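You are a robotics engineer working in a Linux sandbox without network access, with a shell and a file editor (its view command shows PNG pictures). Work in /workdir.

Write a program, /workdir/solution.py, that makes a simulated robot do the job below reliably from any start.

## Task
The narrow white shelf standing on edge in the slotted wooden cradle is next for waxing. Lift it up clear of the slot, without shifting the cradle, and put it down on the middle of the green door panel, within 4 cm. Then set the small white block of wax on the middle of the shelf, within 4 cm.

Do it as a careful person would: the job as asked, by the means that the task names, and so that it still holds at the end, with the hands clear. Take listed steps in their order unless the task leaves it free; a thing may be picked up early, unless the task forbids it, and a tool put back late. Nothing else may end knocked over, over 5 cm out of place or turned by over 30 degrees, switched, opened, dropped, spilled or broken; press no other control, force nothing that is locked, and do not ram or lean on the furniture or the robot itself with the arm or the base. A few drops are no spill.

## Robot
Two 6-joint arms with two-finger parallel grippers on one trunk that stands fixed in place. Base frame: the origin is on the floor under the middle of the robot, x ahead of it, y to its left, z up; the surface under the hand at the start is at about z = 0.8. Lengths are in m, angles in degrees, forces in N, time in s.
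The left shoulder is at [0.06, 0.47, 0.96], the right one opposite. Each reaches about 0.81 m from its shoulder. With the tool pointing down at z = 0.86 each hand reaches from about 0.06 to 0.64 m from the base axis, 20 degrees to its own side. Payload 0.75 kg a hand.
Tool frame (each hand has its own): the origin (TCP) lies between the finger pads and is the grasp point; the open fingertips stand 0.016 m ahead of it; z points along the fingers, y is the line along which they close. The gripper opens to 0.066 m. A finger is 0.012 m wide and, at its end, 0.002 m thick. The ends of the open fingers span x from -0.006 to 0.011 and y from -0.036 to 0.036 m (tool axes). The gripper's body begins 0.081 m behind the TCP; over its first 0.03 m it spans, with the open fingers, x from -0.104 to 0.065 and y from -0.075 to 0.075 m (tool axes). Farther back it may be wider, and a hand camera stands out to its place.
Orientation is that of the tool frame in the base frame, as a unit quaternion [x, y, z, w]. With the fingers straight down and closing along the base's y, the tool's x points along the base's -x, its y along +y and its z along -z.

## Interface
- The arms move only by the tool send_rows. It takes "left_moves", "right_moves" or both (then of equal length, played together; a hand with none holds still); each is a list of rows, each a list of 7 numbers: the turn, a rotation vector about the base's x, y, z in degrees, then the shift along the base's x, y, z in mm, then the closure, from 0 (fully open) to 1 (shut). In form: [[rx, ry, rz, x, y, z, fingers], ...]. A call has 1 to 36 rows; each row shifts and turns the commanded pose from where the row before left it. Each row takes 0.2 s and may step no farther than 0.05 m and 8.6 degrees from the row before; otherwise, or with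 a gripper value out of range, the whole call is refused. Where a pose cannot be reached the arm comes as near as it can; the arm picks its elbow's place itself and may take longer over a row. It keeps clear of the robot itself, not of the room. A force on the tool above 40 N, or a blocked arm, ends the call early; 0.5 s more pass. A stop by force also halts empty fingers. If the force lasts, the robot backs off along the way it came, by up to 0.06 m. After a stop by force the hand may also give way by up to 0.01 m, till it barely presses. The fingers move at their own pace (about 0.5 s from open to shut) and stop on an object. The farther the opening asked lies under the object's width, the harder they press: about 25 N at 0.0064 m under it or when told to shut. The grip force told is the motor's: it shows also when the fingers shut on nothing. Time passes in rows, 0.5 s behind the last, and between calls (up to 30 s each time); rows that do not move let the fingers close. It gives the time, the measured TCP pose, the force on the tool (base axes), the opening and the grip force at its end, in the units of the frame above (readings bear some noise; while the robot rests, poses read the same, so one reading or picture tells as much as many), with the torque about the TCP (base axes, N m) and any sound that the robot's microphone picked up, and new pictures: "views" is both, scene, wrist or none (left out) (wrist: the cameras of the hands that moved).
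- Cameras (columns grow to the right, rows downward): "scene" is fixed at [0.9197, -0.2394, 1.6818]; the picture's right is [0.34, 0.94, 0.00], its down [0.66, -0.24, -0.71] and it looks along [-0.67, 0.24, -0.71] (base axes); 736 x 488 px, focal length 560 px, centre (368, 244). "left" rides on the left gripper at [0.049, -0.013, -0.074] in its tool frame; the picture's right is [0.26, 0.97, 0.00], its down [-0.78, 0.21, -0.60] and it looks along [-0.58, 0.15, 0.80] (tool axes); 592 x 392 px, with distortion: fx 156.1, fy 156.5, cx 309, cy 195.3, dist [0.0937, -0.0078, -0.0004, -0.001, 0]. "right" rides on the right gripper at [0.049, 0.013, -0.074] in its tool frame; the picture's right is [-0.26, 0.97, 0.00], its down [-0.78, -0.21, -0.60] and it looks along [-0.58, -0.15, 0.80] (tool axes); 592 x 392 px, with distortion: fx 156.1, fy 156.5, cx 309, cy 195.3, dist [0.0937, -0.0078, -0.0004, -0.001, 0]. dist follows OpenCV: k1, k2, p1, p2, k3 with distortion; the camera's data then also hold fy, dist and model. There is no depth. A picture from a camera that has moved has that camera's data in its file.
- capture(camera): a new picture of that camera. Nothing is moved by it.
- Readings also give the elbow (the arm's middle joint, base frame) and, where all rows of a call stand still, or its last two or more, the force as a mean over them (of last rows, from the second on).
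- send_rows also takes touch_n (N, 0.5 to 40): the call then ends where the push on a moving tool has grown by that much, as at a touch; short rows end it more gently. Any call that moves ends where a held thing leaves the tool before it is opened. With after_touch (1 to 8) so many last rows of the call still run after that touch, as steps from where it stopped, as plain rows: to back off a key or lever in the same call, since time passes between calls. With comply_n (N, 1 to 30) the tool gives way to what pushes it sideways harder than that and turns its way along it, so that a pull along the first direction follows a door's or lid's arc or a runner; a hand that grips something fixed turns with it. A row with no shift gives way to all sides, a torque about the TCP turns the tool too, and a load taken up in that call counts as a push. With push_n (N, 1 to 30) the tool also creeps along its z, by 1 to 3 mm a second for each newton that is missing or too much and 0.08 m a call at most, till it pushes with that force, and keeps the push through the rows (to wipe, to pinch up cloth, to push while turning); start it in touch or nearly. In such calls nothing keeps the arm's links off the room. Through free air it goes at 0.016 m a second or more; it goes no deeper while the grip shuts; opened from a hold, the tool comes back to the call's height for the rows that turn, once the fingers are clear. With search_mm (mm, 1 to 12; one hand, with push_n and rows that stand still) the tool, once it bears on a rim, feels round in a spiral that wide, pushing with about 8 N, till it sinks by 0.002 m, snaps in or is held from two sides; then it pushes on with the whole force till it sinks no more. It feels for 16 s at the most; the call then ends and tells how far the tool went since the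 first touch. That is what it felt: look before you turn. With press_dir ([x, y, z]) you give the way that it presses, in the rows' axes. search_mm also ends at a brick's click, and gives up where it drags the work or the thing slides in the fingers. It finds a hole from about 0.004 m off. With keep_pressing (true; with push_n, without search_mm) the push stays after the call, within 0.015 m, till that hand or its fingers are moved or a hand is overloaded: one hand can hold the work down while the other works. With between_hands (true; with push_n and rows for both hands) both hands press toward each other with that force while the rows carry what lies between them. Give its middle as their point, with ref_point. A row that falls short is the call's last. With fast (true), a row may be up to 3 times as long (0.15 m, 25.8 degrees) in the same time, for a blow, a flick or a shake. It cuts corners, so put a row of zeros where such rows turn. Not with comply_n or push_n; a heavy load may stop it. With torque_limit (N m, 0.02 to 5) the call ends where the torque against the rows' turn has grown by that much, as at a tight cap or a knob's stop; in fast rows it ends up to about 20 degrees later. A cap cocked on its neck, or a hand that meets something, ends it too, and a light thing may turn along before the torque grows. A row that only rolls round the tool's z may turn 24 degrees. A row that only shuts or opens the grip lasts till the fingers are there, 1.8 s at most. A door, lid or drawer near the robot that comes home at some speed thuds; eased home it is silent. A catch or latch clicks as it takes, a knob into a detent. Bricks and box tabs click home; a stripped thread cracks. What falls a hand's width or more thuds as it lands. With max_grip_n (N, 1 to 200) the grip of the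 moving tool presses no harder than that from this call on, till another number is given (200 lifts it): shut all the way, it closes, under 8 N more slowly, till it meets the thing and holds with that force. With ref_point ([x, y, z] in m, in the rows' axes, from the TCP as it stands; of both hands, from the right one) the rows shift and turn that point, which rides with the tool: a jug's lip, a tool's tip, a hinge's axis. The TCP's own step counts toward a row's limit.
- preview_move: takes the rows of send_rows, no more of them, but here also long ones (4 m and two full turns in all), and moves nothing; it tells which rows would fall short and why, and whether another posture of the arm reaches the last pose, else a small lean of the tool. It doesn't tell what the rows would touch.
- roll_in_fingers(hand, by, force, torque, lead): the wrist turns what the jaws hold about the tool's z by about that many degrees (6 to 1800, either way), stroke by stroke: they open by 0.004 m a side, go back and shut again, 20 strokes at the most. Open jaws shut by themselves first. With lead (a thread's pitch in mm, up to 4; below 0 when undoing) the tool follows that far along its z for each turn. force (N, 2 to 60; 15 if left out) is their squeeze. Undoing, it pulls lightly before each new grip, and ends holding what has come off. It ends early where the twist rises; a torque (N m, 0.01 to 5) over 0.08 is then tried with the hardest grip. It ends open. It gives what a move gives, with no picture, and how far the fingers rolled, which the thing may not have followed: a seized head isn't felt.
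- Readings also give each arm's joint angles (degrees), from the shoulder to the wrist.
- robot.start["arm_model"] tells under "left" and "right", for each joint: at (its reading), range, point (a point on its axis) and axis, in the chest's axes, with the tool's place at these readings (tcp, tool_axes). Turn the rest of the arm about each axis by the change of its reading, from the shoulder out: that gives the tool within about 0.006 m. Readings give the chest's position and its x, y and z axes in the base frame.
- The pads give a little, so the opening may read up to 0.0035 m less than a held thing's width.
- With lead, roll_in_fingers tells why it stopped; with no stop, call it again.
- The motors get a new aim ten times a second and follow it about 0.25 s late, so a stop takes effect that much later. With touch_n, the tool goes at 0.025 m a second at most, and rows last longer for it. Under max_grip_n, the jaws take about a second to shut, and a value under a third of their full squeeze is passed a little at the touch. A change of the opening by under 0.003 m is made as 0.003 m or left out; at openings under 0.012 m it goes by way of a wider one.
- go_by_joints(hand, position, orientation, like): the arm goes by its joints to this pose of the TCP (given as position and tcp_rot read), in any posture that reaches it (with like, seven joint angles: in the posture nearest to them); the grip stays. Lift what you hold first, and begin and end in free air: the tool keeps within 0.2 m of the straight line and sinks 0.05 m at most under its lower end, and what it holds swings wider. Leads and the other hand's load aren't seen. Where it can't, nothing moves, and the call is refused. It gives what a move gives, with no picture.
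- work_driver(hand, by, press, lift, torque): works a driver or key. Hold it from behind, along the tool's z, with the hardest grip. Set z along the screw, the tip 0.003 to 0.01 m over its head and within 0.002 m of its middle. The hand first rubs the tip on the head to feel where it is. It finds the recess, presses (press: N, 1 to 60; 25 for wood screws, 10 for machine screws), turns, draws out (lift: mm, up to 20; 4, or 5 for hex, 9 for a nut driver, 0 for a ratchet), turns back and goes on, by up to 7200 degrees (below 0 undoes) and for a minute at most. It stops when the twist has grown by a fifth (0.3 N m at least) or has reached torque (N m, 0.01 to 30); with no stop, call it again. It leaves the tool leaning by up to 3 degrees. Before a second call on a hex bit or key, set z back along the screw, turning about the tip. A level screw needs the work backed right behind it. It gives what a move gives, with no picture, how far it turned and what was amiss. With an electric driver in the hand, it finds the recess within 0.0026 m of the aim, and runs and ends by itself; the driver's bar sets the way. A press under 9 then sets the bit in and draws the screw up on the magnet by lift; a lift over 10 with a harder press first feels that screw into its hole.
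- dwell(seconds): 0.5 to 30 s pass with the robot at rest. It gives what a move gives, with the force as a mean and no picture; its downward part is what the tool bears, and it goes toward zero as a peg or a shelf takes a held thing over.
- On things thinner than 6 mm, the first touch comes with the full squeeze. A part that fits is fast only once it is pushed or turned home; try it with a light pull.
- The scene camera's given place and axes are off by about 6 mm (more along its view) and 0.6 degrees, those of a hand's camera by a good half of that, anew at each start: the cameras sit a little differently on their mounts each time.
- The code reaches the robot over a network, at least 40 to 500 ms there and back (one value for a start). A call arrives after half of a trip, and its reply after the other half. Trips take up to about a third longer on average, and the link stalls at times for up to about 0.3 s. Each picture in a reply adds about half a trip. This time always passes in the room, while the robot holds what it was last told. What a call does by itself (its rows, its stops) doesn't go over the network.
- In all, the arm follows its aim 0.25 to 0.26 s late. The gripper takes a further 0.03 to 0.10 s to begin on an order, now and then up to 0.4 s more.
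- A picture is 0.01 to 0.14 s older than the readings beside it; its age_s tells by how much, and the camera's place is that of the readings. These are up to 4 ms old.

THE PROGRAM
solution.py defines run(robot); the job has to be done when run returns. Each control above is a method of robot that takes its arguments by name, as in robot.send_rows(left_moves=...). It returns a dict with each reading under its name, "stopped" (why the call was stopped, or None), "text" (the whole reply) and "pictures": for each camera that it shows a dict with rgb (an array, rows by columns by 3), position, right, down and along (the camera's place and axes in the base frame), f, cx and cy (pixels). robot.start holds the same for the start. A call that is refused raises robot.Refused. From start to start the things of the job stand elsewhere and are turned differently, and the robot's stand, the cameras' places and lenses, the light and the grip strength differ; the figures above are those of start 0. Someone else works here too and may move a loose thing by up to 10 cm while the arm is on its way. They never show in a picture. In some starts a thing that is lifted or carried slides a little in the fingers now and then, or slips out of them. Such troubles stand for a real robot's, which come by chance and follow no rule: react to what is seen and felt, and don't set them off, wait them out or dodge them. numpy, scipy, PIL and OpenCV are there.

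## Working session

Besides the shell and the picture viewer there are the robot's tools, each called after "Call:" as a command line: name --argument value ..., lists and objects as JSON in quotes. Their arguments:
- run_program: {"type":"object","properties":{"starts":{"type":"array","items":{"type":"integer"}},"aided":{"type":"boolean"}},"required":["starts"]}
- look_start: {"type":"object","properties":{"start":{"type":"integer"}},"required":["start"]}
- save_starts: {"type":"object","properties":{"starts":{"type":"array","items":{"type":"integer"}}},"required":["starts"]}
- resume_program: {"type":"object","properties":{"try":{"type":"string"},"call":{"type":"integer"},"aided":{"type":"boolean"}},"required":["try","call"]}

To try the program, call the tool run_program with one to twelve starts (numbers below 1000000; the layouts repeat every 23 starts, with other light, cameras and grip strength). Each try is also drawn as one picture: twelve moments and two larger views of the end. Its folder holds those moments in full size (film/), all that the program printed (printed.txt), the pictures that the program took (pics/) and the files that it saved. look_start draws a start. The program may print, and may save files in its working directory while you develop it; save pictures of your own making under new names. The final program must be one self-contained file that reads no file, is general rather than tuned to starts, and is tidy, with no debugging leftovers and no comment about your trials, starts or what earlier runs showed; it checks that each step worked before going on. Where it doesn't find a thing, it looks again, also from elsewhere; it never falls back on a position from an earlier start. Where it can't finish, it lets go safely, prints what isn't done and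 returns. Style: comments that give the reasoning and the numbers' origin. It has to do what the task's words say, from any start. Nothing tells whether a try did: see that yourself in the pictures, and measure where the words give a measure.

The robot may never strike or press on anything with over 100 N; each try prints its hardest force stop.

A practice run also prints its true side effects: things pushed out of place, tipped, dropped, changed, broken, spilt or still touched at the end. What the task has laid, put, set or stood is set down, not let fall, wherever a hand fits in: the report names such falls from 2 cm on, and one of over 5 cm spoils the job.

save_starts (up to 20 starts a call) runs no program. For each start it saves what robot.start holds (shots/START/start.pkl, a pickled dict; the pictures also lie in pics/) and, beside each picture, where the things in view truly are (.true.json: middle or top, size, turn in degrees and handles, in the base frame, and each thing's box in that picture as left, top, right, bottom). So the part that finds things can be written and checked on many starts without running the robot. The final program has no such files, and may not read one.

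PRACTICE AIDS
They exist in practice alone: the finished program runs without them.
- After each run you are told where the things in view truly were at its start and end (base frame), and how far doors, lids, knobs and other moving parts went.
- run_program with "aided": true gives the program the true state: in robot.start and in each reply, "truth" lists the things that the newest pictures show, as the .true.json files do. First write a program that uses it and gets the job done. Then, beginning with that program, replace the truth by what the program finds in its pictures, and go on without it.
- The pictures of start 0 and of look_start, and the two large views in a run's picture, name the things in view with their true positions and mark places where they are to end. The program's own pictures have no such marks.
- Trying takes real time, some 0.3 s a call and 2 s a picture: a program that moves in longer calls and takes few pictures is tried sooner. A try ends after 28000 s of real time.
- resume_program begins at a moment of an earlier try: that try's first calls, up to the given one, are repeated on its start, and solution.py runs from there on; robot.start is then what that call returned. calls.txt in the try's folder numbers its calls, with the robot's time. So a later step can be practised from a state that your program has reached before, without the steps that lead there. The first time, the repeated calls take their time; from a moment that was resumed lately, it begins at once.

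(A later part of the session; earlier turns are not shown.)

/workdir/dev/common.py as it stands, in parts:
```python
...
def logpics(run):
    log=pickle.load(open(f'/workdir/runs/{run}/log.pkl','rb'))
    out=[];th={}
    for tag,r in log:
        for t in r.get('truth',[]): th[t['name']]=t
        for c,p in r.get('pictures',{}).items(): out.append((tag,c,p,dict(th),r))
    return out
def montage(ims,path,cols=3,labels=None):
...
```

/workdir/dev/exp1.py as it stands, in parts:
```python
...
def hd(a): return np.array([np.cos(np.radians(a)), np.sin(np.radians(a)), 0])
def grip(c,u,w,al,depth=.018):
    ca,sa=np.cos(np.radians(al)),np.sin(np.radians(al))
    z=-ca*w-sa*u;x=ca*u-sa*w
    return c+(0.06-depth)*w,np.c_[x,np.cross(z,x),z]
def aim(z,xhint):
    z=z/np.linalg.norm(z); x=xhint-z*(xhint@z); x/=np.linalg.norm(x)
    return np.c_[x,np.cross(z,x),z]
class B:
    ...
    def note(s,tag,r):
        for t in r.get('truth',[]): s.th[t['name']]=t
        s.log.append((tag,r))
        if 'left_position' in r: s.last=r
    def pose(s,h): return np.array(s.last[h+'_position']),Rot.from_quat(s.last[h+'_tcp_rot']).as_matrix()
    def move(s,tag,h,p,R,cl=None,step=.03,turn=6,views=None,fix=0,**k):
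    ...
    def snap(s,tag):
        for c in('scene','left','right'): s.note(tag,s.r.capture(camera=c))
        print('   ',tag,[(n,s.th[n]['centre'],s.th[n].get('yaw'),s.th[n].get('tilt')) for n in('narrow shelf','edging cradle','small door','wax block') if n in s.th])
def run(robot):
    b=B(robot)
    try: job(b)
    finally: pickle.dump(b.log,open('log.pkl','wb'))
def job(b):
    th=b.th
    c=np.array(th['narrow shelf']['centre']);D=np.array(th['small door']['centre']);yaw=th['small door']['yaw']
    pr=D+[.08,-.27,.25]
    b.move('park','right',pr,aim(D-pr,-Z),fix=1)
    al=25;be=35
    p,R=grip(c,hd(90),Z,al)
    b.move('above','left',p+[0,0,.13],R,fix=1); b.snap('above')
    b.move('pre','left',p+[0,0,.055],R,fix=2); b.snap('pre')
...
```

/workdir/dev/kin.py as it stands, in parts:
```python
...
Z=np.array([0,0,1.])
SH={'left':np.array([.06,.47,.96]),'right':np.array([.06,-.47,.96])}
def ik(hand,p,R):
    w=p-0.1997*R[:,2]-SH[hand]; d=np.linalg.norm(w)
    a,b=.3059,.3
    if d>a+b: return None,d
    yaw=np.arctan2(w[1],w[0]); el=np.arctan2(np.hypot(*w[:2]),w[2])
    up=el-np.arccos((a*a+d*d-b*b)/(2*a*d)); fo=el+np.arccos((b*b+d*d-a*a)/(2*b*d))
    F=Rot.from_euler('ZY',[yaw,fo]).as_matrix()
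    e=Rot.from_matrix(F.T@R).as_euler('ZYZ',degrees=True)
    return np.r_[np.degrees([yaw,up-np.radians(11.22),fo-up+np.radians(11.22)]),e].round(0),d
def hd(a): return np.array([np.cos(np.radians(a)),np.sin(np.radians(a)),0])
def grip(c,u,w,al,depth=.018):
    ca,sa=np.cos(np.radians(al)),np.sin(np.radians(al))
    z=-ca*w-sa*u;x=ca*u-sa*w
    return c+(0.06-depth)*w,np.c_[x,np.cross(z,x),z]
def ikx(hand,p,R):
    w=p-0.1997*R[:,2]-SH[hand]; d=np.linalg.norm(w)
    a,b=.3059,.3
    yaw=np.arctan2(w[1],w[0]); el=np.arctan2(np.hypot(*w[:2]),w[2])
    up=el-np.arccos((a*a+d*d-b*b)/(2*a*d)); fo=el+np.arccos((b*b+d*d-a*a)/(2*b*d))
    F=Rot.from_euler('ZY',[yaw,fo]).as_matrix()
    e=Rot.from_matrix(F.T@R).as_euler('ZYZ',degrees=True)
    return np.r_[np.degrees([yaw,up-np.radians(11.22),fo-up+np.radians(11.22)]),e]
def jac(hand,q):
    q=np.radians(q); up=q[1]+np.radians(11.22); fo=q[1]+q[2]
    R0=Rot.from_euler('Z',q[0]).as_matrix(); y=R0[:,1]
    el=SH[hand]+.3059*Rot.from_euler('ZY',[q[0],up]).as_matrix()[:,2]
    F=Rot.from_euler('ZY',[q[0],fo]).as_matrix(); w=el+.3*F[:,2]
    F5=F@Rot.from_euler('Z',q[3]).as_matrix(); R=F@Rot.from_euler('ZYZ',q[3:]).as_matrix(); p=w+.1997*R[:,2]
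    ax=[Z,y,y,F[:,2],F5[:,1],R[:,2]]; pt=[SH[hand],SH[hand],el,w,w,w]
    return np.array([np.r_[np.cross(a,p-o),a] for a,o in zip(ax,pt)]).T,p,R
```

```bash
cd /workdir; python - <<'E'
s=open('dev/exp1.py').read()
s=s[:s.index('def job(b):')]+'''
SH={'left':np.array([.06,.47,.96]),'right':np.array([.06,-.47,.96])}
def reach(h,p,R): return np.linalg.norm(p-.2*R[:,2]-SH[h])
def tilted(g,t):
    t=np.radians(t); return aim(-np.cos(t)*Z+np.sin(t)*hd(g),-hd(g))
def job(b):
    th=b.th
    b.snap('s')
    c=np.array(th['narrow shelf']['centre']);D=np.array(th['small door']['centre'])
    pr=D+[.05,-.22,.27]
    Rr=aim(D-pr-[.03,0,0],-hd(0))
    b.move('park','right',pr,Rr)
    al=25;be=40
    p,R=grip(c,hd(90),Z,al)
    b.move('look1','left',p+[-.07,.12,.12],R,views='both'); b.note('look1',b.r.capture(camera='right'))
    b.move('look2','left',p+[-.06,.03,.08],R,views='wrist')
    c=np.array(th['narrow shelf']['centre']); p,R=grip(c,hd(th['narrow shelf']['yaw']%180),Z,al)
    b.move('pre','left',p+[0,0,.055],R,views='wrist')
    b.move('down','left',p,R,step=.015,fix=1,views='wrist')
    b.move('shut','left',*b.pose('left'),cl=1,views='wrist')
    b.move('lift','left',p+[0,0,.1],R,step=.012); b.snap('lift')
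    D=np.array(th['small door']['centre']);yaw=th['small door']['yaw']
    h0=(yaw+90+135)%180-135; sg=1 if h0>-50 else -1
    def lay(dv):
        h=hd(h0+dv);u=hd(h0+dv+90*sg)
        w=-np.cos(np.radians(be))*h+np.sin(np.radians(be))*Z
        n=np.sin(np.radians(be))*h+np.cos(np.radians(be))*Z
        return (h,*grip(D+[0,0,.008]+.06*h+.06*w+.008*n,u,w,al))
    for dv in (0,-5,-10,-15,-20,-25):
        h,p2,R2=lay(dv)
        if reach('left',p2+[0,0,.04],R2)<.585 and (sg>0 or dv<-12): break
    print('dv',dv)
    b.move('carry','left',p2+[0,0,.08],R2,step=.02,turn=4); b.snap('carry')
    b.move('low','left',p2+[0,0,.025],R2,step=.015,fix=1); b.snap('low')
    b.move('touch','left',p2-[0,0,.003],R2,step=.008)
    b.move('open','left',*b.pose('left'),cl=.5)
    b.move('open','left',*b.pose('left'),cl=.25)
    b.move('open','left',*b.pose('left'),cl=0); b.snap('open')
    b.move('sink','left',p2-[0,0,.028]-.015*h,R2,step=.006); b.snap('sink')
    b.move('out','left',p2-[0,0,.025]-.05*h,R2,step=.006)
    b.move('up','left',p2+[0,0,.1]-.06*h,R2)
    b.move('away','left',np.array([.3,.3,1.08]),tilted(-45,10)); b.snap('away')
    for att in range(2):
        W=np.array(th['wax block']['centre']); wy=th['wax block']['yaw']; S=np.array(th['narrow shelf']['centre'])
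        best=None
        for hand in SH:
            rad=lambda q: np.degrees(np.arctan2(*(q-SH[hand])[1::-1]))
            for k in range(4):
                for t in (0,10,20,30,35,40):
                    g=wy+90*k; off=abs((g-rad(W)+180)%360-180)
                    if off>92: continue
                    m=max(reach(hand,W+[0,0,.07],tilted(g,t)),reach(hand,S+[0,0,.07],tilted(rad(S),t)))
                    cost=t/40+(k%2)*.7+max(0,m-.575)*100+off/200
                    if best is None or cost<best[0]: best=(cost,hand,g,t,rad(S),m)
        print(best); _,hand,g,t,g2,m=best
        if hand=='right': b.move('aside','left',np.array([.3,.42,1.08]),tilted(-20,0))
        R=tilted(g,t); p=W+[0,0,.009]
        b.move('wlook',hand,p+[0,0,.12]-.03*hd(g),R,views='both')
        b.move('wpre',hand,p+[0,0,.05],R,views='both')
        if np.linalg.norm(W-th['wax block']['centre'])>.005: print('WAX MOVED',W,th['wax block']); continue
        break
    b.move('wdown',hand,p,R,step=.012,fix=1,views='wrist')
    b.move('wshut',hand,*b.pose(hand),cl=1)
    b.move('wlift',hand,p+[0,0,.09],R,views='both')
    R=tilted(g2,t); p=S+[0,0,.008+.0125+.009]
    b.move('wcarry',hand,p+[0,0,.04],R); b.snap('wcarry')
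    b.move('wset',hand,p,R,step=.01,fix=1)
    b.move('wopen',hand,*b.pose(hand),cl=0)
    b.move('wup',hand,p+[0,0,.1]-.05*hd(g2),R); b.snap('wup')
    if hand=='right': b.move('park','right',pr,Rr)
    else: b.move('away','left',np.array([.3,.3,1.08]),tilted(-45,10))
    b.snap('end')
    open('out.txt','w').write('done')
'''
s=s.replace("def run(robot):\n    b=B(robot)","def run(robot):\n    import sys; sys.stdout=open('my.txt','w')\n    b=B(robot)").replace("finally: pickle.dump(b.log,open('log.pkl','wb'))","finally: pickle.dump(b.log,open('log.pkl','wb')); sys.stdout.flush(); sys.stdout=sys.__stdout__")
open('solution.py','w').write(s)
E
cp solution.py dev/exp3.py
```

```text
(no output)
```

Call:
run_program --starts '[0,2,3,6,12,13,18,19]' --aided true

```text
start 0: the program ran to its end; ended at 65 s after 62 calls; force stops 0; side effects: none; picture: runs/005_start0/film.png
truly, at the start (base frame, m): narrow shelf middle [0.48, 0.311, 0.878], turned -90.0 degrees; small door middle [0.345, -0.039, 0.808], turned -90.0 degrees; wax block middle [0.278, 0.306, 0.812], turned 39.0 degrees; slice of bread middle [0.34, -0.479, 0.807]; slice of bread middle [0.35, -0.619, 0.807]; edging cradle middle [0.48, 0.311, 0.83], turned -90.0 degrees; sandwich press plate middle [0.673, -0.65, 0.893], turned to -0.0 degrees (shut 0.0, open 100.0); sandwich press middle [0.696, -0.65, 0.834], turned -90.0 degrees; pot of worktop oil middle [0.65, 0.341, 0.833], turned -90.0 degrees; side plate middle [0.36, -0.83, 0.81], turned -180.0 degrees; paint pot middle [0.68, 0.47, 0.833], turned -90.0 degrees
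truly, at the end (base frame, m): narrow shelf middle [0.354, -0.04, 0.824], turned -88.0 degrees; small door middle [0.345, -0.039, 0.808], turned -90.0 degrees; wax block middle [0.354, -0.046, 0.844], turned -58.0 degrees; edging cradle middle [0.473, 0.311, 0.83], turned -88.0 degrees; pencilled batten middle [0.56, -0.119, 0.809], turned -180.0 degrees; slice of bread middle [0.34, -0.479, 0.807]; slice of bread middle [0.35, -0.619, 0.807]; pot of worktop oil middle [0.65, 0.341, 0.833], turned -90.0 degrees
truly, parts that move: sandwich press plate turns from 0 (shut) to 100 (open) degrees: -0 at the start, -0 to -0 on the way, -0 at the end

start 2: the program ran to its end; ended at 70 s after 63 calls; force stops 0; side effects: none; picture: runs/005_start2/film.png
truly, at the start (base frame, m): narrow shelf middle [0.48, 0.143, 0.878], turned -90.0 degrees; small door middle [0.345, -0.207, 0.808], turned -90.0 degrees; wax block middle [0.366, 0.104, 0.812], turned 52.0 degrees; edging cradle middle [0.48, 0.143, 0.83], turned -90.0 degrees; pencilled batten middle [0.56, -0.287, 0.809], turned 180.0 degrees
truly, at the end (base frame, m): narrow shelf middle [0.388, -0.212, 0.824], turned -107.0 degrees; small door middle [0.344, -0.207, 0.808], turned -90.0 degrees; wax block middle [0.385, -0.208, 0.844], turned 37.0 degrees; slice of bread middle [0.34, -0.529, 0.807]; pencilled batten middle [0.56, -0.287, 0.809], turned 180.0 degrees; slice of bread middle [0.349, -0.669, 0.807]; edging cradle middle [0.479, 0.143, 0.83], turned -91.0 degrees; sandwich press plate middle [0.673, -0.7, 0.893], turned to -0.0 degrees (shut 0.0, open 100.0)
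truly, parts that move: sandwich press plate turns from 0 (shut) to 100 (open) degrees: -0 at the start, -0 to -0 on the way, -0 at the end

start 3: the program ran to its end; ended at 72 s after 62 calls; force stops 0; side effects: raw shelf is still touched; picture: runs/005_start3/film.png
truly, at the start (base frame, m): narrow shelf middle [0.48, 0.217, 0.878], turned -90.0 degrees; small door middle [0.347, -0.052, 0.808], turned 175.0 degrees; wax block middle [0.323, 0.227, 0.812], turned -121.0 degrees; edging cradle middle [0.48, 0.217, 0.83], turned -90.0 degrees; pencilled batten middle [0.56, -0.213, 0.809], turned -180.0 degrees
truly, at the end (base frame, m): narrow shelf middle [0.336, -0.06, 0.832], turned -24.0 degrees; small door middle [0.347, -0.051, 0.808], turned 175.0 degrees; wax block middle [0.283, 0.168, 0.812], turned -123.0 degrees; pencilled batten middle [0.56, -0.215, 0.809], turned -179.0 degrees; edging cradle middle [0.473, 0.218, 0.83], turned -94.0 degrees; slice of bread middle [0.34, -0.529, 0.807]; pot of worktop oil middle [0.65, 0.247, 0.833], turned -90.0 degrees

start 6: the program ran to its end; ended at 91 s after 62 calls; force stops 0; side effects: none; picture: runs/005_start6/film.png
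truly, at the start (base frame, m): narrow shelf middle [0.48, 0.251, 0.878], turned -90.0 degrees; small door middle [0.316, -0.121, 0.808], turned 95.0 degrees; wax block middle [0.426, 0.094, 0.812], turned 122.0 degrees; edging cradle middle [0.48, 0.251, 0.83], turned -90.0 degrees; pencilled batten middle [0.56, -0.179, 0.809], turned 180.0 degrees
truly, at the end (base frame, m): narrow shelf middle [0.342, -0.121, 0.824], turned -86.0 degrees; small door middle [0.316, -0.121, 0.808], turned 95.0 degrees; wax block middle [0.342, -0.12, 0.844], turned 116.0 degrees; slice of bread middle [0.34, -0.479, 0.807]; edging cradle middle [0.468, 0.256, 0.83], turned -92.0 degrees; pencilled batten middle [0.56, -0.179, 0.809], turned 180.0 degrees; slice of bread middle [0.349, -0.619, 0.807]; pot of worktop oil middle [0.65, 0.281, 0.833], turned -90.0 degrees

start 12: the program ran to its end; ended at 68 s after 63 calls; force stops 0; side effects: none; picture: runs/005_start12/film.png
truly, at the start (base frame, m): narrow shelf middle [0.489, 0.22, 0.878], turned -90.0 degrees; small door middle [0.424, -0.037, 0.808], turned 175.0 degrees; wax block middle [0.36, 0.117, 0.812], turned -97.0 degrees; edging cradle middle [0.489, 0.22, 0.83], turned -90.0 degrees; pencilled batten middle [0.569, -0.21, 0.809], turned -180.0 degrees; pot of worktop oil middle [0.659, 0.25, 0.833], turned -90.0 degrees
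truly, at the end (base frame, m): narrow shelf middle [0.418, -0.056, 0.824], turned -22.0 degrees; small door middle [0.424, -0.037, 0.808], turned 175.0 degrees; wax block middle [0.353, 0.174, 0.812], turned -95.0 degrees; pencilled batten middle [0.569, -0.21, 0.809], turned -180.0 degrees; slice of bread middle [0.39, -0.479, 0.807]; edging cradle middle [0.481, 0.237, 0.83], turned -93.0 degrees; tin of wax middle [0.819, -0.135, 0.862], turned -87.0 degrees

start 13: the program ran to its end; ended at 64 s after 63 calls; force stops 0; side effects: raw shelf is still touched; picture: runs/005_start13/film.png
truly, at the start (base frame, m): narrow shelf middle [0.43, 0.12, 0.878], turned -90.0 degrees; small door middle [0.295, -0.23, 0.808], turned -90.0 degrees; wax block middle [0.337, -0.026, 0.812], turned 166.0 degrees; edging cradle middle [0.43, 0.12, 0.83], turned -90.0 degrees; pencilled batten middle [0.51, -0.31, 0.809], turned 180.0 degrees; pot of worktop oil middle [0.6, 0.15, 0.833], turned -90.0 degrees
truly, at the end (base frame, m): narrow shelf middle [0.297, -0.242, 0.831], turned -117.0 degrees; small door middle [0.294, -0.23, 0.808], turned -90.0 degrees; wax block middle [0.297, -0.235, 0.851], turned -138.0 degrees; slice of bread middle [0.34, -0.579, 0.807]; pencilled batten middle [0.51, -0.31, 0.809], turned 180.0 degrees; slice of bread middle [0.349, -0.719, 0.807]; edging cradle middle [0.427, 0.12, 0.83], turned -90.0 degrees

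start 18: the program ran to its end; ended at 96 s after 62 calls; force stops 0; side effects: none; picture: runs/005_start18/film.png
truly, at the start (base frame, m): narrow shelf middle [0.48, 0.18, 0.878], turned -90.0 degrees; small door middle [0.345, -0.17, 0.808], turned -90.0 degrees; wax block middle [0.372, 0.184, 0.812], turned -49.0 degrees; edging cradle middle [0.48, 0.18, 0.83], turned -90.0 degrees; pot of worktop oil middle [0.65, 0.21, 0.833], turned -90.0 degrees; paint pot middle [0.68, 0.37, 0.833], turned -90.0 degrees; pencilled batten middle [0.56, -0.25, 0.809], turned 180.0 degrees
truly, at the end (base frame, m): narrow shelf middle [0.38, -0.172, 0.824], turned -90.0 degrees; small door middle [0.345, -0.17, 0.808], turned -90.0 degrees; wax block middle [0.379, -0.174, 0.844], turned -64.0 degrees; slice of bread middle [0.34, -0.579, 0.807]; pencilled batten middle [0.56, -0.25, 0.809], turned 180.0 degrees; edging cradle middle [0.474, 0.18, 0.83], turned -90.0 degrees

start 19: the program ran to its end; ended at 72 s after 63 calls; force stops 0; side effects: none; picture: runs/005_start19/film.png
truly, at the start (base frame, m): narrow shelf middle [0.48, 0.13, 0.878], turned -90.0 degrees; small door middle [0.345, -0.22, 0.808], turned -90.0 degrees; wax block middle [0.353, 0.094, 0.812], turned 71.0 degrees; edging cradle middle [0.48, 0.13, 0.83], turned -90.0 degrees; pot of worktop oil middle [0.65, 0.16, 0.833], turned -90.0 degrees; pencilled batten middle [0.56, -0.3, 0.809], turned 180.0 degrees
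truly, at the end (base frame, m): narrow shelf middle [0.345, -0.228, 0.824], turned -118.0 degrees; small door middle [0.345, -0.22, 0.808], turned -90.0 degrees; wax block middle [0.344, -0.232, 0.844], turned 39.0 degrees; slice of bread middle [0.34, -0.529, 0.807]; pencilled batten middle [0.56, -0.3, 0.809], turned 180.0 degrees; slice of bread middle [0.349, -0.669, 0.807]; sandwich press plate middle [0.673, -0.7, 0.893], turned to -0.0 degrees (shut 0.0, open 100.0); edging cradle middle [0.478, 0.13, 0.83], turned -91.0 degrees
truly, parts that move: sandwich press plate turns from 0 (shut) to 100 (open) degrees: -0 at the start, -0 to -0 on the way, -0 at the end
```

```bash
cd /workdir/dev; cat > show.py <<'E'
import sys,re
for run in sys.argv[2:]:
    print('==',run)
    for l in open(f'/workdir/runs/{run}/my.txt'):
        if not re.search(sys.argv[1],l): continue
        l=re.sub(r"\('edging cradle'.*?\), |\('small door'.*?\), |T \[.*?\] |narrow | block|np.float64",'',l.rstrip())
        print(l[:170])
E
python show.py '^    (lift|carry|low|open|sink|away)|MOVED|dv' 005_start2 005_start18 005_start6 005_start3 005_start13; python show.py '^w|^\(|MOVED|^    w' 005_start3 005_start12; python show.py '^(sink|out|up|away|touch)' 005_start13 005_start3
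```

```text
== 005_start2
    lift [('shelf', [0.483, 0.145, 0.945], -91.0, 2), ('wax', [0.366, 0.104, 0.812], 52.0, 0)]
dv -15
    carry [('shelf', [0.38, -0.212, 0.942], -106.0, 50), ('wax', [0.366, 0.104, 0.812], 52.0, 0)]
    low [('shelf', [0.382, -0.209, 0.871], -103.0, 49), ('wax', [0.366, 0.104, 0.812], 52.0, 0)]
    open [('shelf', [0.374, -0.212, 0.848], -105.0, 65), ('wax', [0.366, 0.104, 0.812], 52.0, 0)]
    sink [('shelf', [0.388, -0.212, 0.824], -107.0, 90), ('wax', [0.366, 0.104, 0.812], 52.0, 0)]
    away [('shelf', [0.388, -0.212, 0.824], -107.0, 90), ('wax', [0.366, 0.104, 0.812], 52.0, 0)]
== 005_start18
    lift [('shelf', [0.479, 0.181, 0.953], -90.0, 2), ('wax', [0.372, 0.184, 0.812], -49.0, 0)]
dv 0
    carry [('shelf', [0.361, -0.169, 0.96], -92.0, 52), ('wax', [0.372, 0.184, 0.812], -49.0, 0)]
    low [('shelf', [0.36, -0.171, 0.888], -90.0, 50), ('wax', [0.372, 0.184, 0.812], -49.0, 0)]
    open [('shelf', [0.375, -0.173, 0.84], -90.0, 74), ('wax', [0.372, 0.184, 0.812], -49.0, 0)]
    sink [('shelf', [0.38, -0.172, 0.824], -90.0, 90), ('wax', [0.372, 0.184, 0.812], -49.0, 0)]
    away [('shelf', [0.38, -0.172, 0.824], -90.0, 90), ('wax', [0.372, 0.184, 0.812], -49.0, 0)]
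== 005_start6
    lift [('shelf', [0.478, 0.254, 0.954], -91.0, 3), ('wax', [0.426, 0.094, 0.812], 122.0, 0)]
dv 0
    carry [('shelf', [0.334, -0.117, 0.956], -87.0, 54), ('wax', [0.426, 0.094, 0.812], 122.0, 0)]
    low [('shelf', [0.334, -0.12, 0.887], -87.0, 51), ('wax', [0.426, 0.094, 0.812], 122.0, 0)]
    open [('shelf', [0.343, -0.121, 0.844], -86.0, 70), ('wax', [0.426, 0.094, 0.812], 122.0, 0)]
    sink [('shelf', [0.343, -0.122, 0.824], -85.0, 90), ('wax', [0.426, 0.094, 0.812], 122.0, 0)]
    away [('shelf', [0.343, -0.122, 0.824], -85.0, 90), ('wax', [0.426, 0.094, 0.812], 122.0, 0)]
== 005_start3
    lift [('shelf', [0.479, 0.22, 0.949], -94.0, 3), ('wax', [0.323, 0.227, 0.812], -121.0, 0)]
dv -15
    carry [('shelf', [0.337, -0.064, 0.956], -22.0, 41), ('wax', [0.323, 0.227, 0.812], -121.0, 0)]
    low [('shelf', [0.334, -0.073, 0.887], -22.0, 48), ('wax', [0.323, 0.227, 0.812], -121.0, 0)]
    open [('shelf', [0.339, -0.066, 0.854], -24.0, 65), ('wax', [0.323, 0.227, 0.812], -121.0, 0)]
    sink [('shelf', [0.34, -0.062, 0.841], -24.0, 79), ('wax', [0.323, 0.227, 0.812], -121.0, 0)]
    away [('shelf', [0.34, -0.059, 0.832], -24.0, 91), ('wax', [0.323, 0.227, 0.812], -121.0, 0)]
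== 005_start13
    lift [('shelf', [0.43, 0.121, 0.948], -90.0, 2), ('wax', [0.337, -0.026, 0.812], 166.0, 0)]
dv -25
    carry [('shelf', [0.306, -0.241, 0.953], -119.0, 53), ('wax', [0.337, -0.026, 0.812], 166.0, 0)]
    low [('shelf', [0.304, -0.243, 0.886], -118.0, 52), ('wax', [0.337, -0.026, 0.812], 166.0, 0)]
    open [('shelf', [0.3, -0.246, 0.846], -116.0, 68), ('wax', [0.337, -0.026, 0.812], 166.0, 0)]
    sink [('shelf', [0.297, -0.243, 0.833], -117.0, 82), ('wax', [0.337, -0.026, 0.812], 166.0, 0)]
    away [('shelf', [0.296, -0.242, 0.831], -117.0, 86), ('wax', [0.337, -0.026, 0.812], 166.0, 0)]
== 005_start3
((0.8913173853941792), 'left', -121.0, 20, (-62.107705584996864), (0.5458205567520399))
wlook left t 49.6 err [-6.5  5.7  9.2] [-1.2  0.8  0.4] F [-11.0, 5.4, -1.8] w 0.066 0.1 [25.6, 1.9, 0.0, 112.1, 22.9, 69.7, -103.7] None
wpre left t 51.1 err [ 4.9 -0.3  5.5] [-0.7 -0.6 -0.2] F [2.9, -0.5, 6.1] w 0.066 0.1 [31.2, 10.3, 0.0, 116.6, 25.1, 54.8, -105.1] None
wdown left t 53.1 err [ 0.8 -0.9  0.2] [-0.  -0.1 -0.1] F [3.8, -0.9, 5.8] w 0.066 0.0 [31.8, 17.5, 0.0, 119.5, 28.2, 46.3, -109.7] None
wdown+ left t 54.1 err [ 0.3 -0.3 -0.5] [-0.  -0.1 -0.1] F [4.4, -0.8, 7.9] w 0.0658 0.2 [31.8, 17.5, 0.0, 119.7, 28.2, 46.1, -109.8] None
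wshut left t 55.6 err [ 0.1 -0.3 -0.3] [-0.  -0.2  0. ] F [4.6, -0.7, 5.6] w 0.0 21.4 [31.8, 17.5, 0.0, 119.7, 28.3, 46.0, -109.8] None
wlift left t 57.1 err [ -4.4   2.1 -17.5] [1.4 2.1 0.1] F [-1.5, 0.4, -9.9] w 0.0 21.7 [31.9, 8.7, 0.0, 115.0, 23.0, 60.6, -100.9] None
wcarry left t 60.1 err [2.7 3.4 6.9] [ 2.1 -1.7 -0.3] F [-11.3, 22.1, -2.1] w 0.0 20.9 [62.5, 39.6, 0.0, 61.1, -2.7, 60.4, 0.6] None
    wcarry [('shelf', [0.34, -0.059, 0.832], -24.0, 91), ('wax', [0.283, 0.168, 0.812], -123.0, 0)]
wset left t 63.0 err [-0.8 -4.1  5.6] [-0.2 -0.4  0.4] F [2.0, -5.3, 5.3] w 0.0 21.5 [62.5, 42.2, 0.0, 64.9, -0.7, 52.6, 1.0] None
wset+ left t 63.9 err [-0.9 -0.6 -0.8] [-0.1  0.1 -0.3] F [3.2, -6.3, 5.3] w 0.0 21.0 [62.2, 42.2, 0.0, 66.0, 0.1, 51.9, -0.2] None
wopen left t 65.3 err [9.8 3.3 2. ] [-0.3 -0.5  0.8] F [9.6, -8.2, 8.1] w 0.0653 0.1 [61.2, 42.0, 0.0, 66.1, -0.1, 51.4, -0.3] None
wup left t 66.8 err [ -5.8  -5.3 -21.9] [ 1.5  1.2 -0.4] F [10.8, -19.4, -1.3] w 0.066 0.0 [62.8, 28.6, 0.0, 74.0, 0.3, 59.4, 0.3] None
    wup [('shelf', [0.336, -0.06, 0.832], -24.0, 91), ('wax', [0.283, 0.168, 0.812], -123.0, 0)]
== 005_start12
((0.8503518020935364), 'right', 83.0, 30, (49.5237058656475), (0.574278615825912))
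wlook right t 48.1 err [-2.2 -2.1 -3.6] [-0.6  1.1  0.2] F [-13.2, -21.9, -1.7] w 0.066 0.0 [58.1, 41.1, 0.0, 55.7, 15.1, 57.7, -30.2] None
wpre right t 49.6 err [-0.1 -0.8  0.3] [-0.2 -0.5  0.6] F [-13.8, -25.2, 0.0] w 0.066 0.0 [59.5, 51.3, 0.0, 49.5, 14.3, 52.4, -30.3] None
wdown right t 51.6 err [2.6 3.6 5.3] [ 0.8 -0.6  0. ] F [3.0, 7.4, 4.8] w 0.066 0.1 [59.5, 55.2, 0.0, 51.2, 15.9, 45.9, -31.9] None
wdown+ right t 52.5 err [ 0.4  0.6 -1.9] [ 0.3 -0.1  0. ] F [9.8, 17.2, 5.9] w 0.066 0.1 [59.5, 55.2, 0.0, 52.4, 16.3, 45.4, -32.4] None
wshut right t 53.8 err [ 6.8 -4.1 -1. ] [-0.1 -0.2 -0.7] F [11.3, 10.8, 4.2] w 0.0 25.8 [58.8, 55.2, 0.0, 52.6, 16.2, 45.2, -32.3] None
wlift right t 55.3 err [ -8.9  -1.  -31. ] [-2.3  1.9  0.5] F [-2.5, -3.3, -8.7] w 0.0 25.0 [60.0, 52.1, 0.0, 45.7, 14.1, 58.1, -28.0] None
wcarry right t 57.6 err [-3.   7.3 17.1] [-0.6 -1.5  0.5] F [12.6, 15.2, -1.5] w 0.0 25.9 [50.9, 24.2, 0.0, 90.7, -3.0, 34.7, 2.4] None
    wcarry [('shelf', [0.415, -0.054, 0.824], -22.0, 90), ('wax', [0.353, 0.174, 0.812], -95.0, 0)]
wset right t 60.3 err [ 2.5 -0.7 20. ] [ 1.7 -1.6 -0.3] F [3.0, 3.9, 5.5] w 0.0 26.0 [49.3, 26.5, 0.0, 95.6, -0.2, 25.6, 0.2] None
wset+ right t 61.2 err [-0.5 -3.9 -1.2] [-0.1  0.5 -0.3] F [-11.2, -13.5, 2.9] w 0.0 25.6 [49.2, 28.8, 0.0, 95.3, 0.7, 26.4, -0.6] None
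wopen right t 62.5 err [-2.8  3.7  0.8] [-0.  -0.1  0.8] F [-10.6, -10.2, 3.4] w 0.0656 0.0 [49.6, 28.8, 0.0, 95.1, 0.9, 26.5, -1.0] None
wup right t 63.9 err [  4.3   1.7 -15.2] [-0.8  0.9 -0.3] F [9.7, 13.8, -1.5] w 0.0657 0.1 [49.2, 14.1, 0.0, 100.2, 0.2, 36.9, -0.1] None
    wup [('shelf', [0.418, -0.056, 0.824], -22.0, 90), ('wax', [0.353, 0.174, 0.812], -95.0, 0)]
== 005_start13
touch left t 25.1 err [-2.   0.1  3.6] [-0.2 -0.1  0.3] F [1.0, -6.4, 1.8] w 0.0157 33.0 [76.9, 56.6, 0.0, 47.2, -37.2, 28.6, -24.3] None
sink left t 31.6 err [ 2.2 -0.7  0.7] [ 0.  -0.3 -0.3] F [1.3, -10.1, 0.9] w 0.066 0.0 [77.6, 56.7, 0.0, 52.5, -44.3, 24.8, -16.6] None
out left t 34.1 err [ 6.3  0.8 -7.4] [ 0.5 -0.5 -0.2] F [4.4, -18.0, -4.7] w 0.0655 0.0 [80.2, 52.2, 0.0, 62.4, -56.2, 23.7, -2.9] None
up left t 35.7 err [ -3.3  -1.3 -15. ] [ 1.7  0.3 -0.2] F [0.2, 3.1, -8.6] w 0.066 0.1 [81.9, 42.8, 0.0, 56.2, -35.5, 36.7, -25.2] None
away left t 39.9 err [-4.1 -5.4 31.8] [ 1.6 -2.1  1.8] F [-0.3, -1.0, -8.3] w 0.066 0.0 [37.6, -18.6, 0.0, 100.0, -1.5, 88.1, -5.8] None
== 005_start3
touch left t 30.8 err [4.5 0.9 5.9] [-1.   1.8  1.8] F [1.2, -1.3, 2.9] w 0.0163 27.2 [53.1, 29.8, 0.0, 98.4, 91.0, 20.4, -33.4] None
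sink left t 37.1 err [-0.9 -2.1  2. ] [ 0.1 -0.2 -0.2] F [2.1, -3.4, 3.0] w 0.066 0.3 [52.0, 32.1, 0.0, 100.8, 100.3, 21.8, -47.2] None
out left t 40.4 err [-3.3 -2.9 -8.4] [ 0.3  0.7 -0.2] F [8.0, -12.8, -2.8] w 0.065 0.2 [48.1, 30.7, 0.0, 105.4, 102.2, 25.5, -51.9] None
up left t 42.2 err [  1.5   2.9 -16.1] [1.5 1.6 0.3] F [-0.1, 0.3, -8.6] w 0.066 0.0 [46.1, 16.6, 0.0, 100.6, 61.2, 29.8, -7.5] None
away left t 45.1 err [ 3.1 -2.9 16. ] [-2.2  2.  -1.9] F [-0.1, -1.9, -9.0] w 0.066 0.1 [31.8, -17.2, 0.0, 101.8, 5.4, 86.5, -14.8] None
away left t 71.1 err [ 1.4 -4.  18. ] [-0.7 -0.6 -0.4] F [9.8, -7.3, 5.2] w 0.066 0.2 [34.3, -18.4, 0.0, 102.5, 2.2, 85.2, -11.2] None
```

View /workdir/runs/005_start13/film.png

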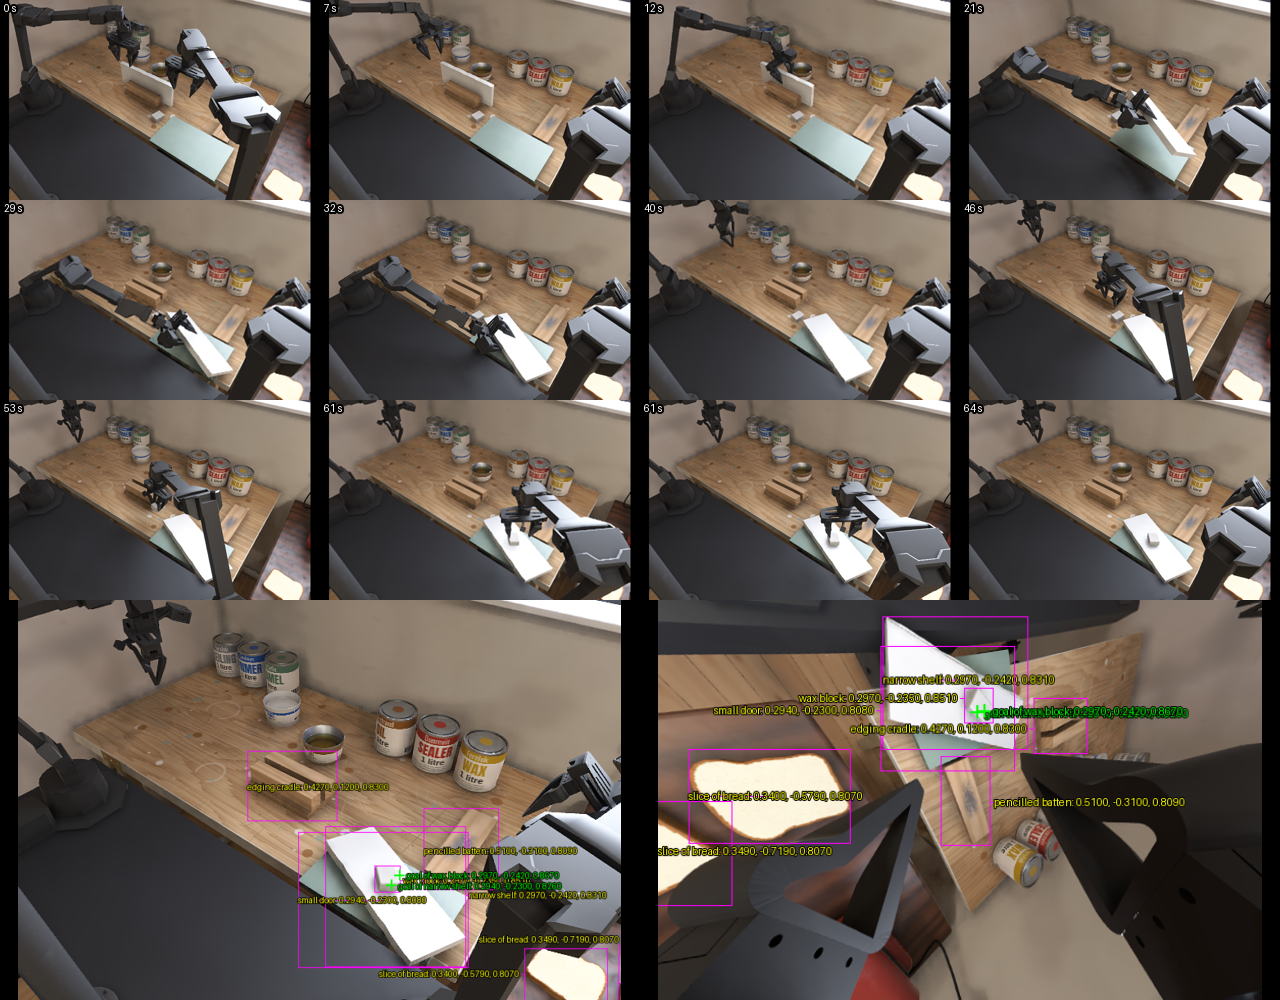

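```bash
cd /workdir/dev; head -c 900 ../runs/005_start3/calls.txt; echo; python show.py '^(down|shut|touch|open|wdown|wshut|wset|wopen)' 005_start0 005_start18 005_start2 005_start6 | sed 's/ 0.0,//; s/None//' | cut -c1-150
```

```text
1 0.2 s capture
2 0.5 s capture
3 0.9 s capture
4 3.8 s send_rows
5 7.8 s send_rows
6 8.3 s capture
7 10.0 s send_rows
8 11.4 s send_rows
9 13.2 s send_rows
10 14.2 s send_rows
11 15.6 s send_rows
12 18.3 s send_rows
13 18.6 s capture
14 18.9 s capture
15 19.3 s capture
16 24.4 s send_rows
17 24.6 s capture
18 25.0 s capture
19 25.3 s capture
20 27.2 s send_rows
21 28.2 s send_rows
22 28.5 s capture
23 28.8 s capture
24 29.2 s capture
25 30.8 s send_rows
26 31.9 s send_rows
27 33.1 s send_rows
28 34.3 s send_rows
29 34.5 s capture
30 34.9 s capture
31 35.3 s capture
32 37.1 s send_rows
33 37.4 s capture
34 37.8 s capture
35 38.1 s capture
36 40.4 s send_rows
37 42.2 s send_rows
38 45.1 s send_rows
39 45.4 s capture
40 45.7 s capture
41 46.1 s capture
42 49.6 s send_rows
43 51.1 s send_rows
44 53.1 s send_rows
45 54.1 s send_rows
46 55.6 s send_rows
47 57.1 s send_rows
48 60.1 s send_rows
== 005_start0
down left t 11.3 err [ 3.  -0.8  7.6] [ 0.3 -0.5  0.2] F [3.4, -0.2, 6.8] w 0.066 0.0 [10.2, 18.5, 94.5, 27.0, 64.4, -91.0] 
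down+ left t 12.2 err [ 0.6 -0.4 -0.2] [ 0.1 -0.2  0.1] F [3.5, -0.5, 6.2] w 0.066 0.1 [10.2, 18.9, 95.5, 27.5, 63.6, -91.9] 
shut left t 13.5 err [-0.7  0.2 -1.2] [-0.3 -0.1 -0.7] F [-1.4, 0.3, 5.4] w 0.0158 25.4 [10.1, 18.9, 95.8, 27.8, 63.5, -92.8] 
touch left t 26.0 err [0.7 0.2 4. ] [ 0.4 -0.8 -0.6] F [-0.2, -2.7, 3.6] w 0.0158 24.5 [72.5, 31.2, 96.2, -81.1, 33.0, 34.7] 
open left t 27.9 err [-0.5 -0.4 -0.3] [ 0.   0.  -0.2] F [-0.3, -2.1, 0.4] w 0.0332 0.8 [72.6, 31.2, 96.3, -81.4, 33.0, 34.9] 
open left t 28.9 err [-0.1 -0.4 -0.3] [0. 0. 0.] F [0.2, -1.7, 0.5] w 0.0493 1.0 [72.6, 31.2, 96.3, -81.4, 33.0, 34.9] 
open left t 29.9 err [-0.2  0.1 -0.2] [ 0.1 -0.1  0. ] F [-2.1, 1.2, -0.5] w 0.066 0.1 [72.6, 31.2, 96.3, -81.3, 33.0, 34.8] 
wdown left t 46.6 err [-0.1 -0.7 -0.5] [-0.1  0.1 -0.3] F [2.7, -0.5, 7.1] w 0.066 0.0 [44.2, 4.6, 137.7, -16.1, 37.6, 95.7] 
wdown+ left t 47.5 err [ 0.2  0.4 -1.5] [ 0.2 -0.2 -0.2] F [0.1, 0.8, 3.5] w 0.066 0.1 [44.3, 4.7, 137.8, -16.7, 37.6, 96.2] 
wshut left t 49.1 err [-0.1  0.2 -0.2] [ 0.1  0.2 -0.1] F [0.3, -0.6, 5.2] w 0.0391 24.9 [44.3, 4.7, 137.8, -16.7, 37.6, 96.2] 
wset left t 56.8 err [ 1.6 -3.5  5. ] [-0.6 -0.  -0.4] F [3.0, -3.5, 6.1] w 0.0391 24.5 [59.9, 47.9, 53.9, 0.4, 67.7, -0.6] 
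wset+ left t 57.6 err [-0.1 -1.4 -2. ] [ 0.3 -0.2 -0.4] F [8.6, -14.6, 7.3] w 0.0391 24.7 [60.2, 48.1, 54.9, -0.3, 67.1, -0.2] 
wopen left t 59.1 err [-0.4  0.4  0. ] [ 0.2 -0.1  0.1] F [-6.9, 13.3, -1.6] w 0.066 0.0 [60.3, 48.1, 54.9, -0.5, 67.3, -0.1] 
== 005_start18
down left t 16.3 err [ 2.6 -1.9  5. ] [-0.1 -0.7 -0. ] F [2.3, -0.7, 5.1] w 0.0659 0.0 [26.3, 26.1, 82.9, 25.3, 61.3, -74.4] 
down+ left t 17.5 err [-0.1 -1.1 -0.6] [-0.1  0.  -0.2] F [0.9, -0.9, 4.8] w 0.0659 0.1 [26.2, 26.3, 83.6, 25.8, 61.1, -74.9] 
shut left t 19.3 err [-0.3  0.6 -2.2] [0.3 0.3 0. ] F [0.5, -0.1, 5.4] w 0.0157 33.2 [26.1, 26.5, 83.7, 25.7, 61.2, -74.9] 
touch left t 38.8 err [-0.1 -0.1  0.9] [ 0.4 -0.4 -0.5] F [-0.6, -0.3, 2.7] w 0.0157 33.0 [76.5, 55.7, 49.5, -54.5, 45.0, 3.8] 
open left t 40.6 err [-0.6 -0.1 -1. ] [ 0.1  0.2 -0.1] F [-0.1, -3.0, -1.1] w 0.033 1.1 [76.5, 55.7, 49.6, -54.3, 44.9, 3.7] 
open left t 42.1 err [-0.1  0.8 -1.5] [-0.1 -0.   0.1] F [2.4, -14.5, -0.5] w 0.0503 0.9 [76.5, 55.7, 49.9, -54.7, 44.8, 4.3] 
open left t 44.6 err [-1.4 -0.2 -1.2] [ 0.1  0.5 -0.1] F [-1.8, 8.6, -1.1] w 0.0659 0.1 [76.6, 55.7, 49.9, -54.2, 44.8, 4.1] 
wdown left t 68.6 err [ 3.8 -2.1  1.1] [-0.2 -0.2  0.5] F [-2.6, 1.3, 6.1] w 0.0659 0.1 [39.7, 16.6, 131.9, 145.9, 10.2, -153.0] 
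wdown+ left t 69.8 err [ 0.6  0.3 -2.1] [-0.2  0.   0.4] F [3.2, -3.1, 3.2] w 0.0659 0.0 [39.7, 16.7, 132.7, 147.6, 10.7, -154.8] 
wshut left t 72.0 err [ 0.2  0.7 -0.2] [-0.   0.1 -0.2] F [-0.6, 0.8, 3.2] w 0.0389 33.0 [39.4, 16.7, 132.7, 145.4, 10.8, -152.8] 
wset left t 82.1 err [ 0.7 -1.1  4.3] [-0.1 -0.2 -0.1] F [0.3, 3.3, 5.1] w 0.0389 32.7 [63.5, 61.6, 36.0, -0.2, 42.2, -0.2] 
wset+ left t 83.3 err [ 0.2 -0.8  0.4] [-0.2 -0.4 -0.1] F [3.4, -5.4, 5.5] w 0.0389 33.2 [63.6, 61.6, 36.7, -0.2, 41.4, -0.1] 
wopen left t 85.7 err [ 0.   1.3 -3.6] [ 0.5  0.  -0.1] F [-5.1, 10.4, -0.4] w 0.0659 0.1 [63.6, 61.7, 37.2, -0.4, 41.3, -0.1] 
== 005_start2
down left t 12.7 err [ 2.9 -2.9  5.6] [-0.3 -0.4 -0.2] F [3.8, -2.8, 6.2] w 0.066 0.0 [30.1, 29.6, 76.9, 24.5, 62.3, -69.7] 
down+ left t 13.5 err [-0.3 -0.6 -2. ] [ 0.1  0.2 -0.1] F [5.7, -3.9, 6.2] w 0.066 0.0 [30.1, 29.7, 78.2, 24.5, 61.5, -69.8] 
shut left t 14.8 err [-0.5  0.6 -0.8] [0.  0.2 0.3] F [1.7, -1.1, 7.6] w 0.0158 27.1 [30.0, 29.7, 78.3, 24.6, 61.6, -69.6] 
touch left t 27.7 err [-2.5 -2.7 15.1] [-1.1 -0.7 -0.4] F [1.1, -6.0, 6.4] w 0.0158 26.7 [74.2, 57.0, 44.8, -43.3, 33.5, -15.9] 
open left t 29.2 err [-2.3 -0.6 -2.6] [ 0.1  0.1 -0.4] F [-1.6, 1.4, -1.7] w 0.0332 0.5 [74.3, 57.0, 45.1, -43.0, 33.3, -16.0] 
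open left t 30.3 err [ 0.   0.  -0.1] [0. 0. 0.] F [-1.0, -0.3, 0.2] w 0.0495 0.6 [74.3, 57.0, 45.1, -43.0, 33.3, -16.0] 
open left t 31.3 err [0. 0. 0.] [0. 0. 0.] F [-1.2, -0.7, 0.4] w 0.066 0.0 [74.3, 57.0, 45.1, -43.0, 33.2, -16.0] 
wdown right t 52.2 err [2.3 4.4 5. ] [ 0.9 -0.4 -0. ] F [0.5, 1.9, 4.5] w 0.066 0.2 [63.7, 51.7, 58.2, -9.0, 40.0, 17.1] 
wdown+ right t 53.1 err [ 0.2  0.3 -1.9] [ 0.1 -0.  -0. ] F [2.7, 9.1, 3.9] w 0.066 0.0 [63.7, 51.7, 59.2, -9.0, 39.9, 17.2] 
wshut right t 54.7 err [ 0.3 -0.6 -0.6] [-0.   0.1 -0.1] F [0.6, 1.5, 3.9] w 0.0394 26.8 [63.7, 51.7, 59.2, -9.0, 40.0, 17.2] 
wset right t 62.0 err [ 0.2 -0.6 14.5] [ 1.2 -0.8 -0.4] F [3.3, 2.0, 6.5] w 0.0389 26.5 [38.0, 7.8, 126.8, 0.8, 14.1, -0.4] 
wset+ right t 62.8 err [ 1.  -0.3  1.7] [ 0.3 -0.8  0. ] F [3.3, 1.4, 10.9] w 0.0389 25.7 [38.1, 9.9, 126.9, -0.9, 12.4, 0.6] 
wopen right t 63.9 err [-1.3 -1.2 -4.4] [-0.5  0.6 -0.1] F [-2.4, -3.0, 3.0] w 0.066 0.1 [38.2, 10.4, 127.0, -1.6, 12.6, 1.4] 
== 005_start6
down left t 15.4 err [ 3.6 -2.4  3.9] [ 0.3 -0.3  0.3] F [2.6, -0.7, 5.6] w 0.066 0.2 [18.1, 21.6, 90.3, 26.4, 62.3, -82.9] 
down+ left t 16.6 err [-0.1 -2.  -0.9] [-0.2  0.  -0.3] F [3.0, -0.7, 5.1] w 0.066 0.0 [17.9, 21.6, 91.4, 27.4, 61.9, -84.5] 
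shut left t 18.5 err [ 0.4  0.4 -0.4] [-0.1 -0.   0.2] F [4.0, -1.9, 5.9] w 0.0156 33.3 [17.8, 21.6, 91.5, 27.5, 61.7, -84.5] 
touch left t 37.6 err [1.5 0.5 0.4] [0.4 0.1 0.5] F [-2.0, 5.4, 1.3] w 0.0156 32.8 [79.3, 46.0, 68.2, -62.5, 47.3, 20.1] 
open left t 40.1 err [-1.4  0.6 -2.3] [0.3 0.8 0.1] F [-1.2, -1.3, -0.9] w 0.033 0.9 [79.3, 46.1, 68.2, -61.6, 47.3, 19.8] 
open left t 41.4 err [ 0.5 -0.1  1. ] [-0.3 -0.3 -0.1] F [0.1, -0.7, -0.5] w 0.0502 0.7 [79.3, 46.1, 68.2, -62.0, 47.3, 20.1] 
open left t 42.8 err [-0.6  0.1 -0.8] [0.2 0.2 0. ] F [-0.4, 0.8, -1.3] w 0.066 0.2 [79.3, 46.1, 68.2, -61.7, 47.3, 19.9] 
wdown left t 66.2 err [ 4.9 -6.6 15.3] [-1.5 -2.1 -0.7] F [-1.6, 16.0] w 0.0655 0.1 [43.1, 28.7, 0.0, 100.5, 21.7, 20.7, -34.3] 
wdown+ left t 67.3 err [ 4.8 -6.4 14.6] [-1.2 -2.3 -1.2] F [-5.4, 1.8, 23.4] w 0.0655 0.1 [43.1, 28.7, 100.5, 21.2, 20.6, -34.3] 
wshut left t 69.3 err [ 4.7  4.1 -0.9] [ 0.2 -0.6 -0.3] F [-0.2, 1.0, 21.3] w 0.0395 32.7 [42.5, 28.9, 100.5, 21.3, 20.3, -35.5] 
wset left t 78.1 err [ 1.5 -4.1 12.4] [-1.1 -0.5 -0.1] F [-3.2, 6.8, 8.3] w 0.039 32.9 [64.4, 49.3, 55.0, 0.2, 44.6, -0.2] 
wset+ left t 79.3 err [ 1.8 -4.4 12.2] [-1.5 -0.6  0.1] F [5.4, -10.8, 17.2] w 0.039 32.7 [64.5, 49.1, 55.4, 0.1, 43.9, 0.0] 
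wopen left t 81.1 err [0.2 0.3 0.2] [ 0.  -0.2 -0.1] F [-5.0, 11.5, -1.5] w 0.066 0.0 [64.5, 49.1, 55.6, -0.1, 43.7, 0.0] 
```

```bash
cd /workdir/dev; python - <<'E'
from common import *
ims=[];lb=[]
for run,keys in (('005_start18',[('look1','left'),('look2','left'),('down','left'),('low','right'),('wlook','left'),('end','right')]),('005_start12',[('look1','left'),('look1','right'),('low','right')]),('005_start2',[('low','right'),('wpre','right'),('wup','right')])):
    L=logpics(run)
    for k in keys:
        for t,c,p,_,_ in L:
            if (t.rstrip('+'),c)==k: ims.append(p['rgb'][:290]); lb.append(f'{run[4:]} {t} {c}'); break
montage(ims,'/tmp/a.png',3,lb)
E
```

```text
(no output)
```

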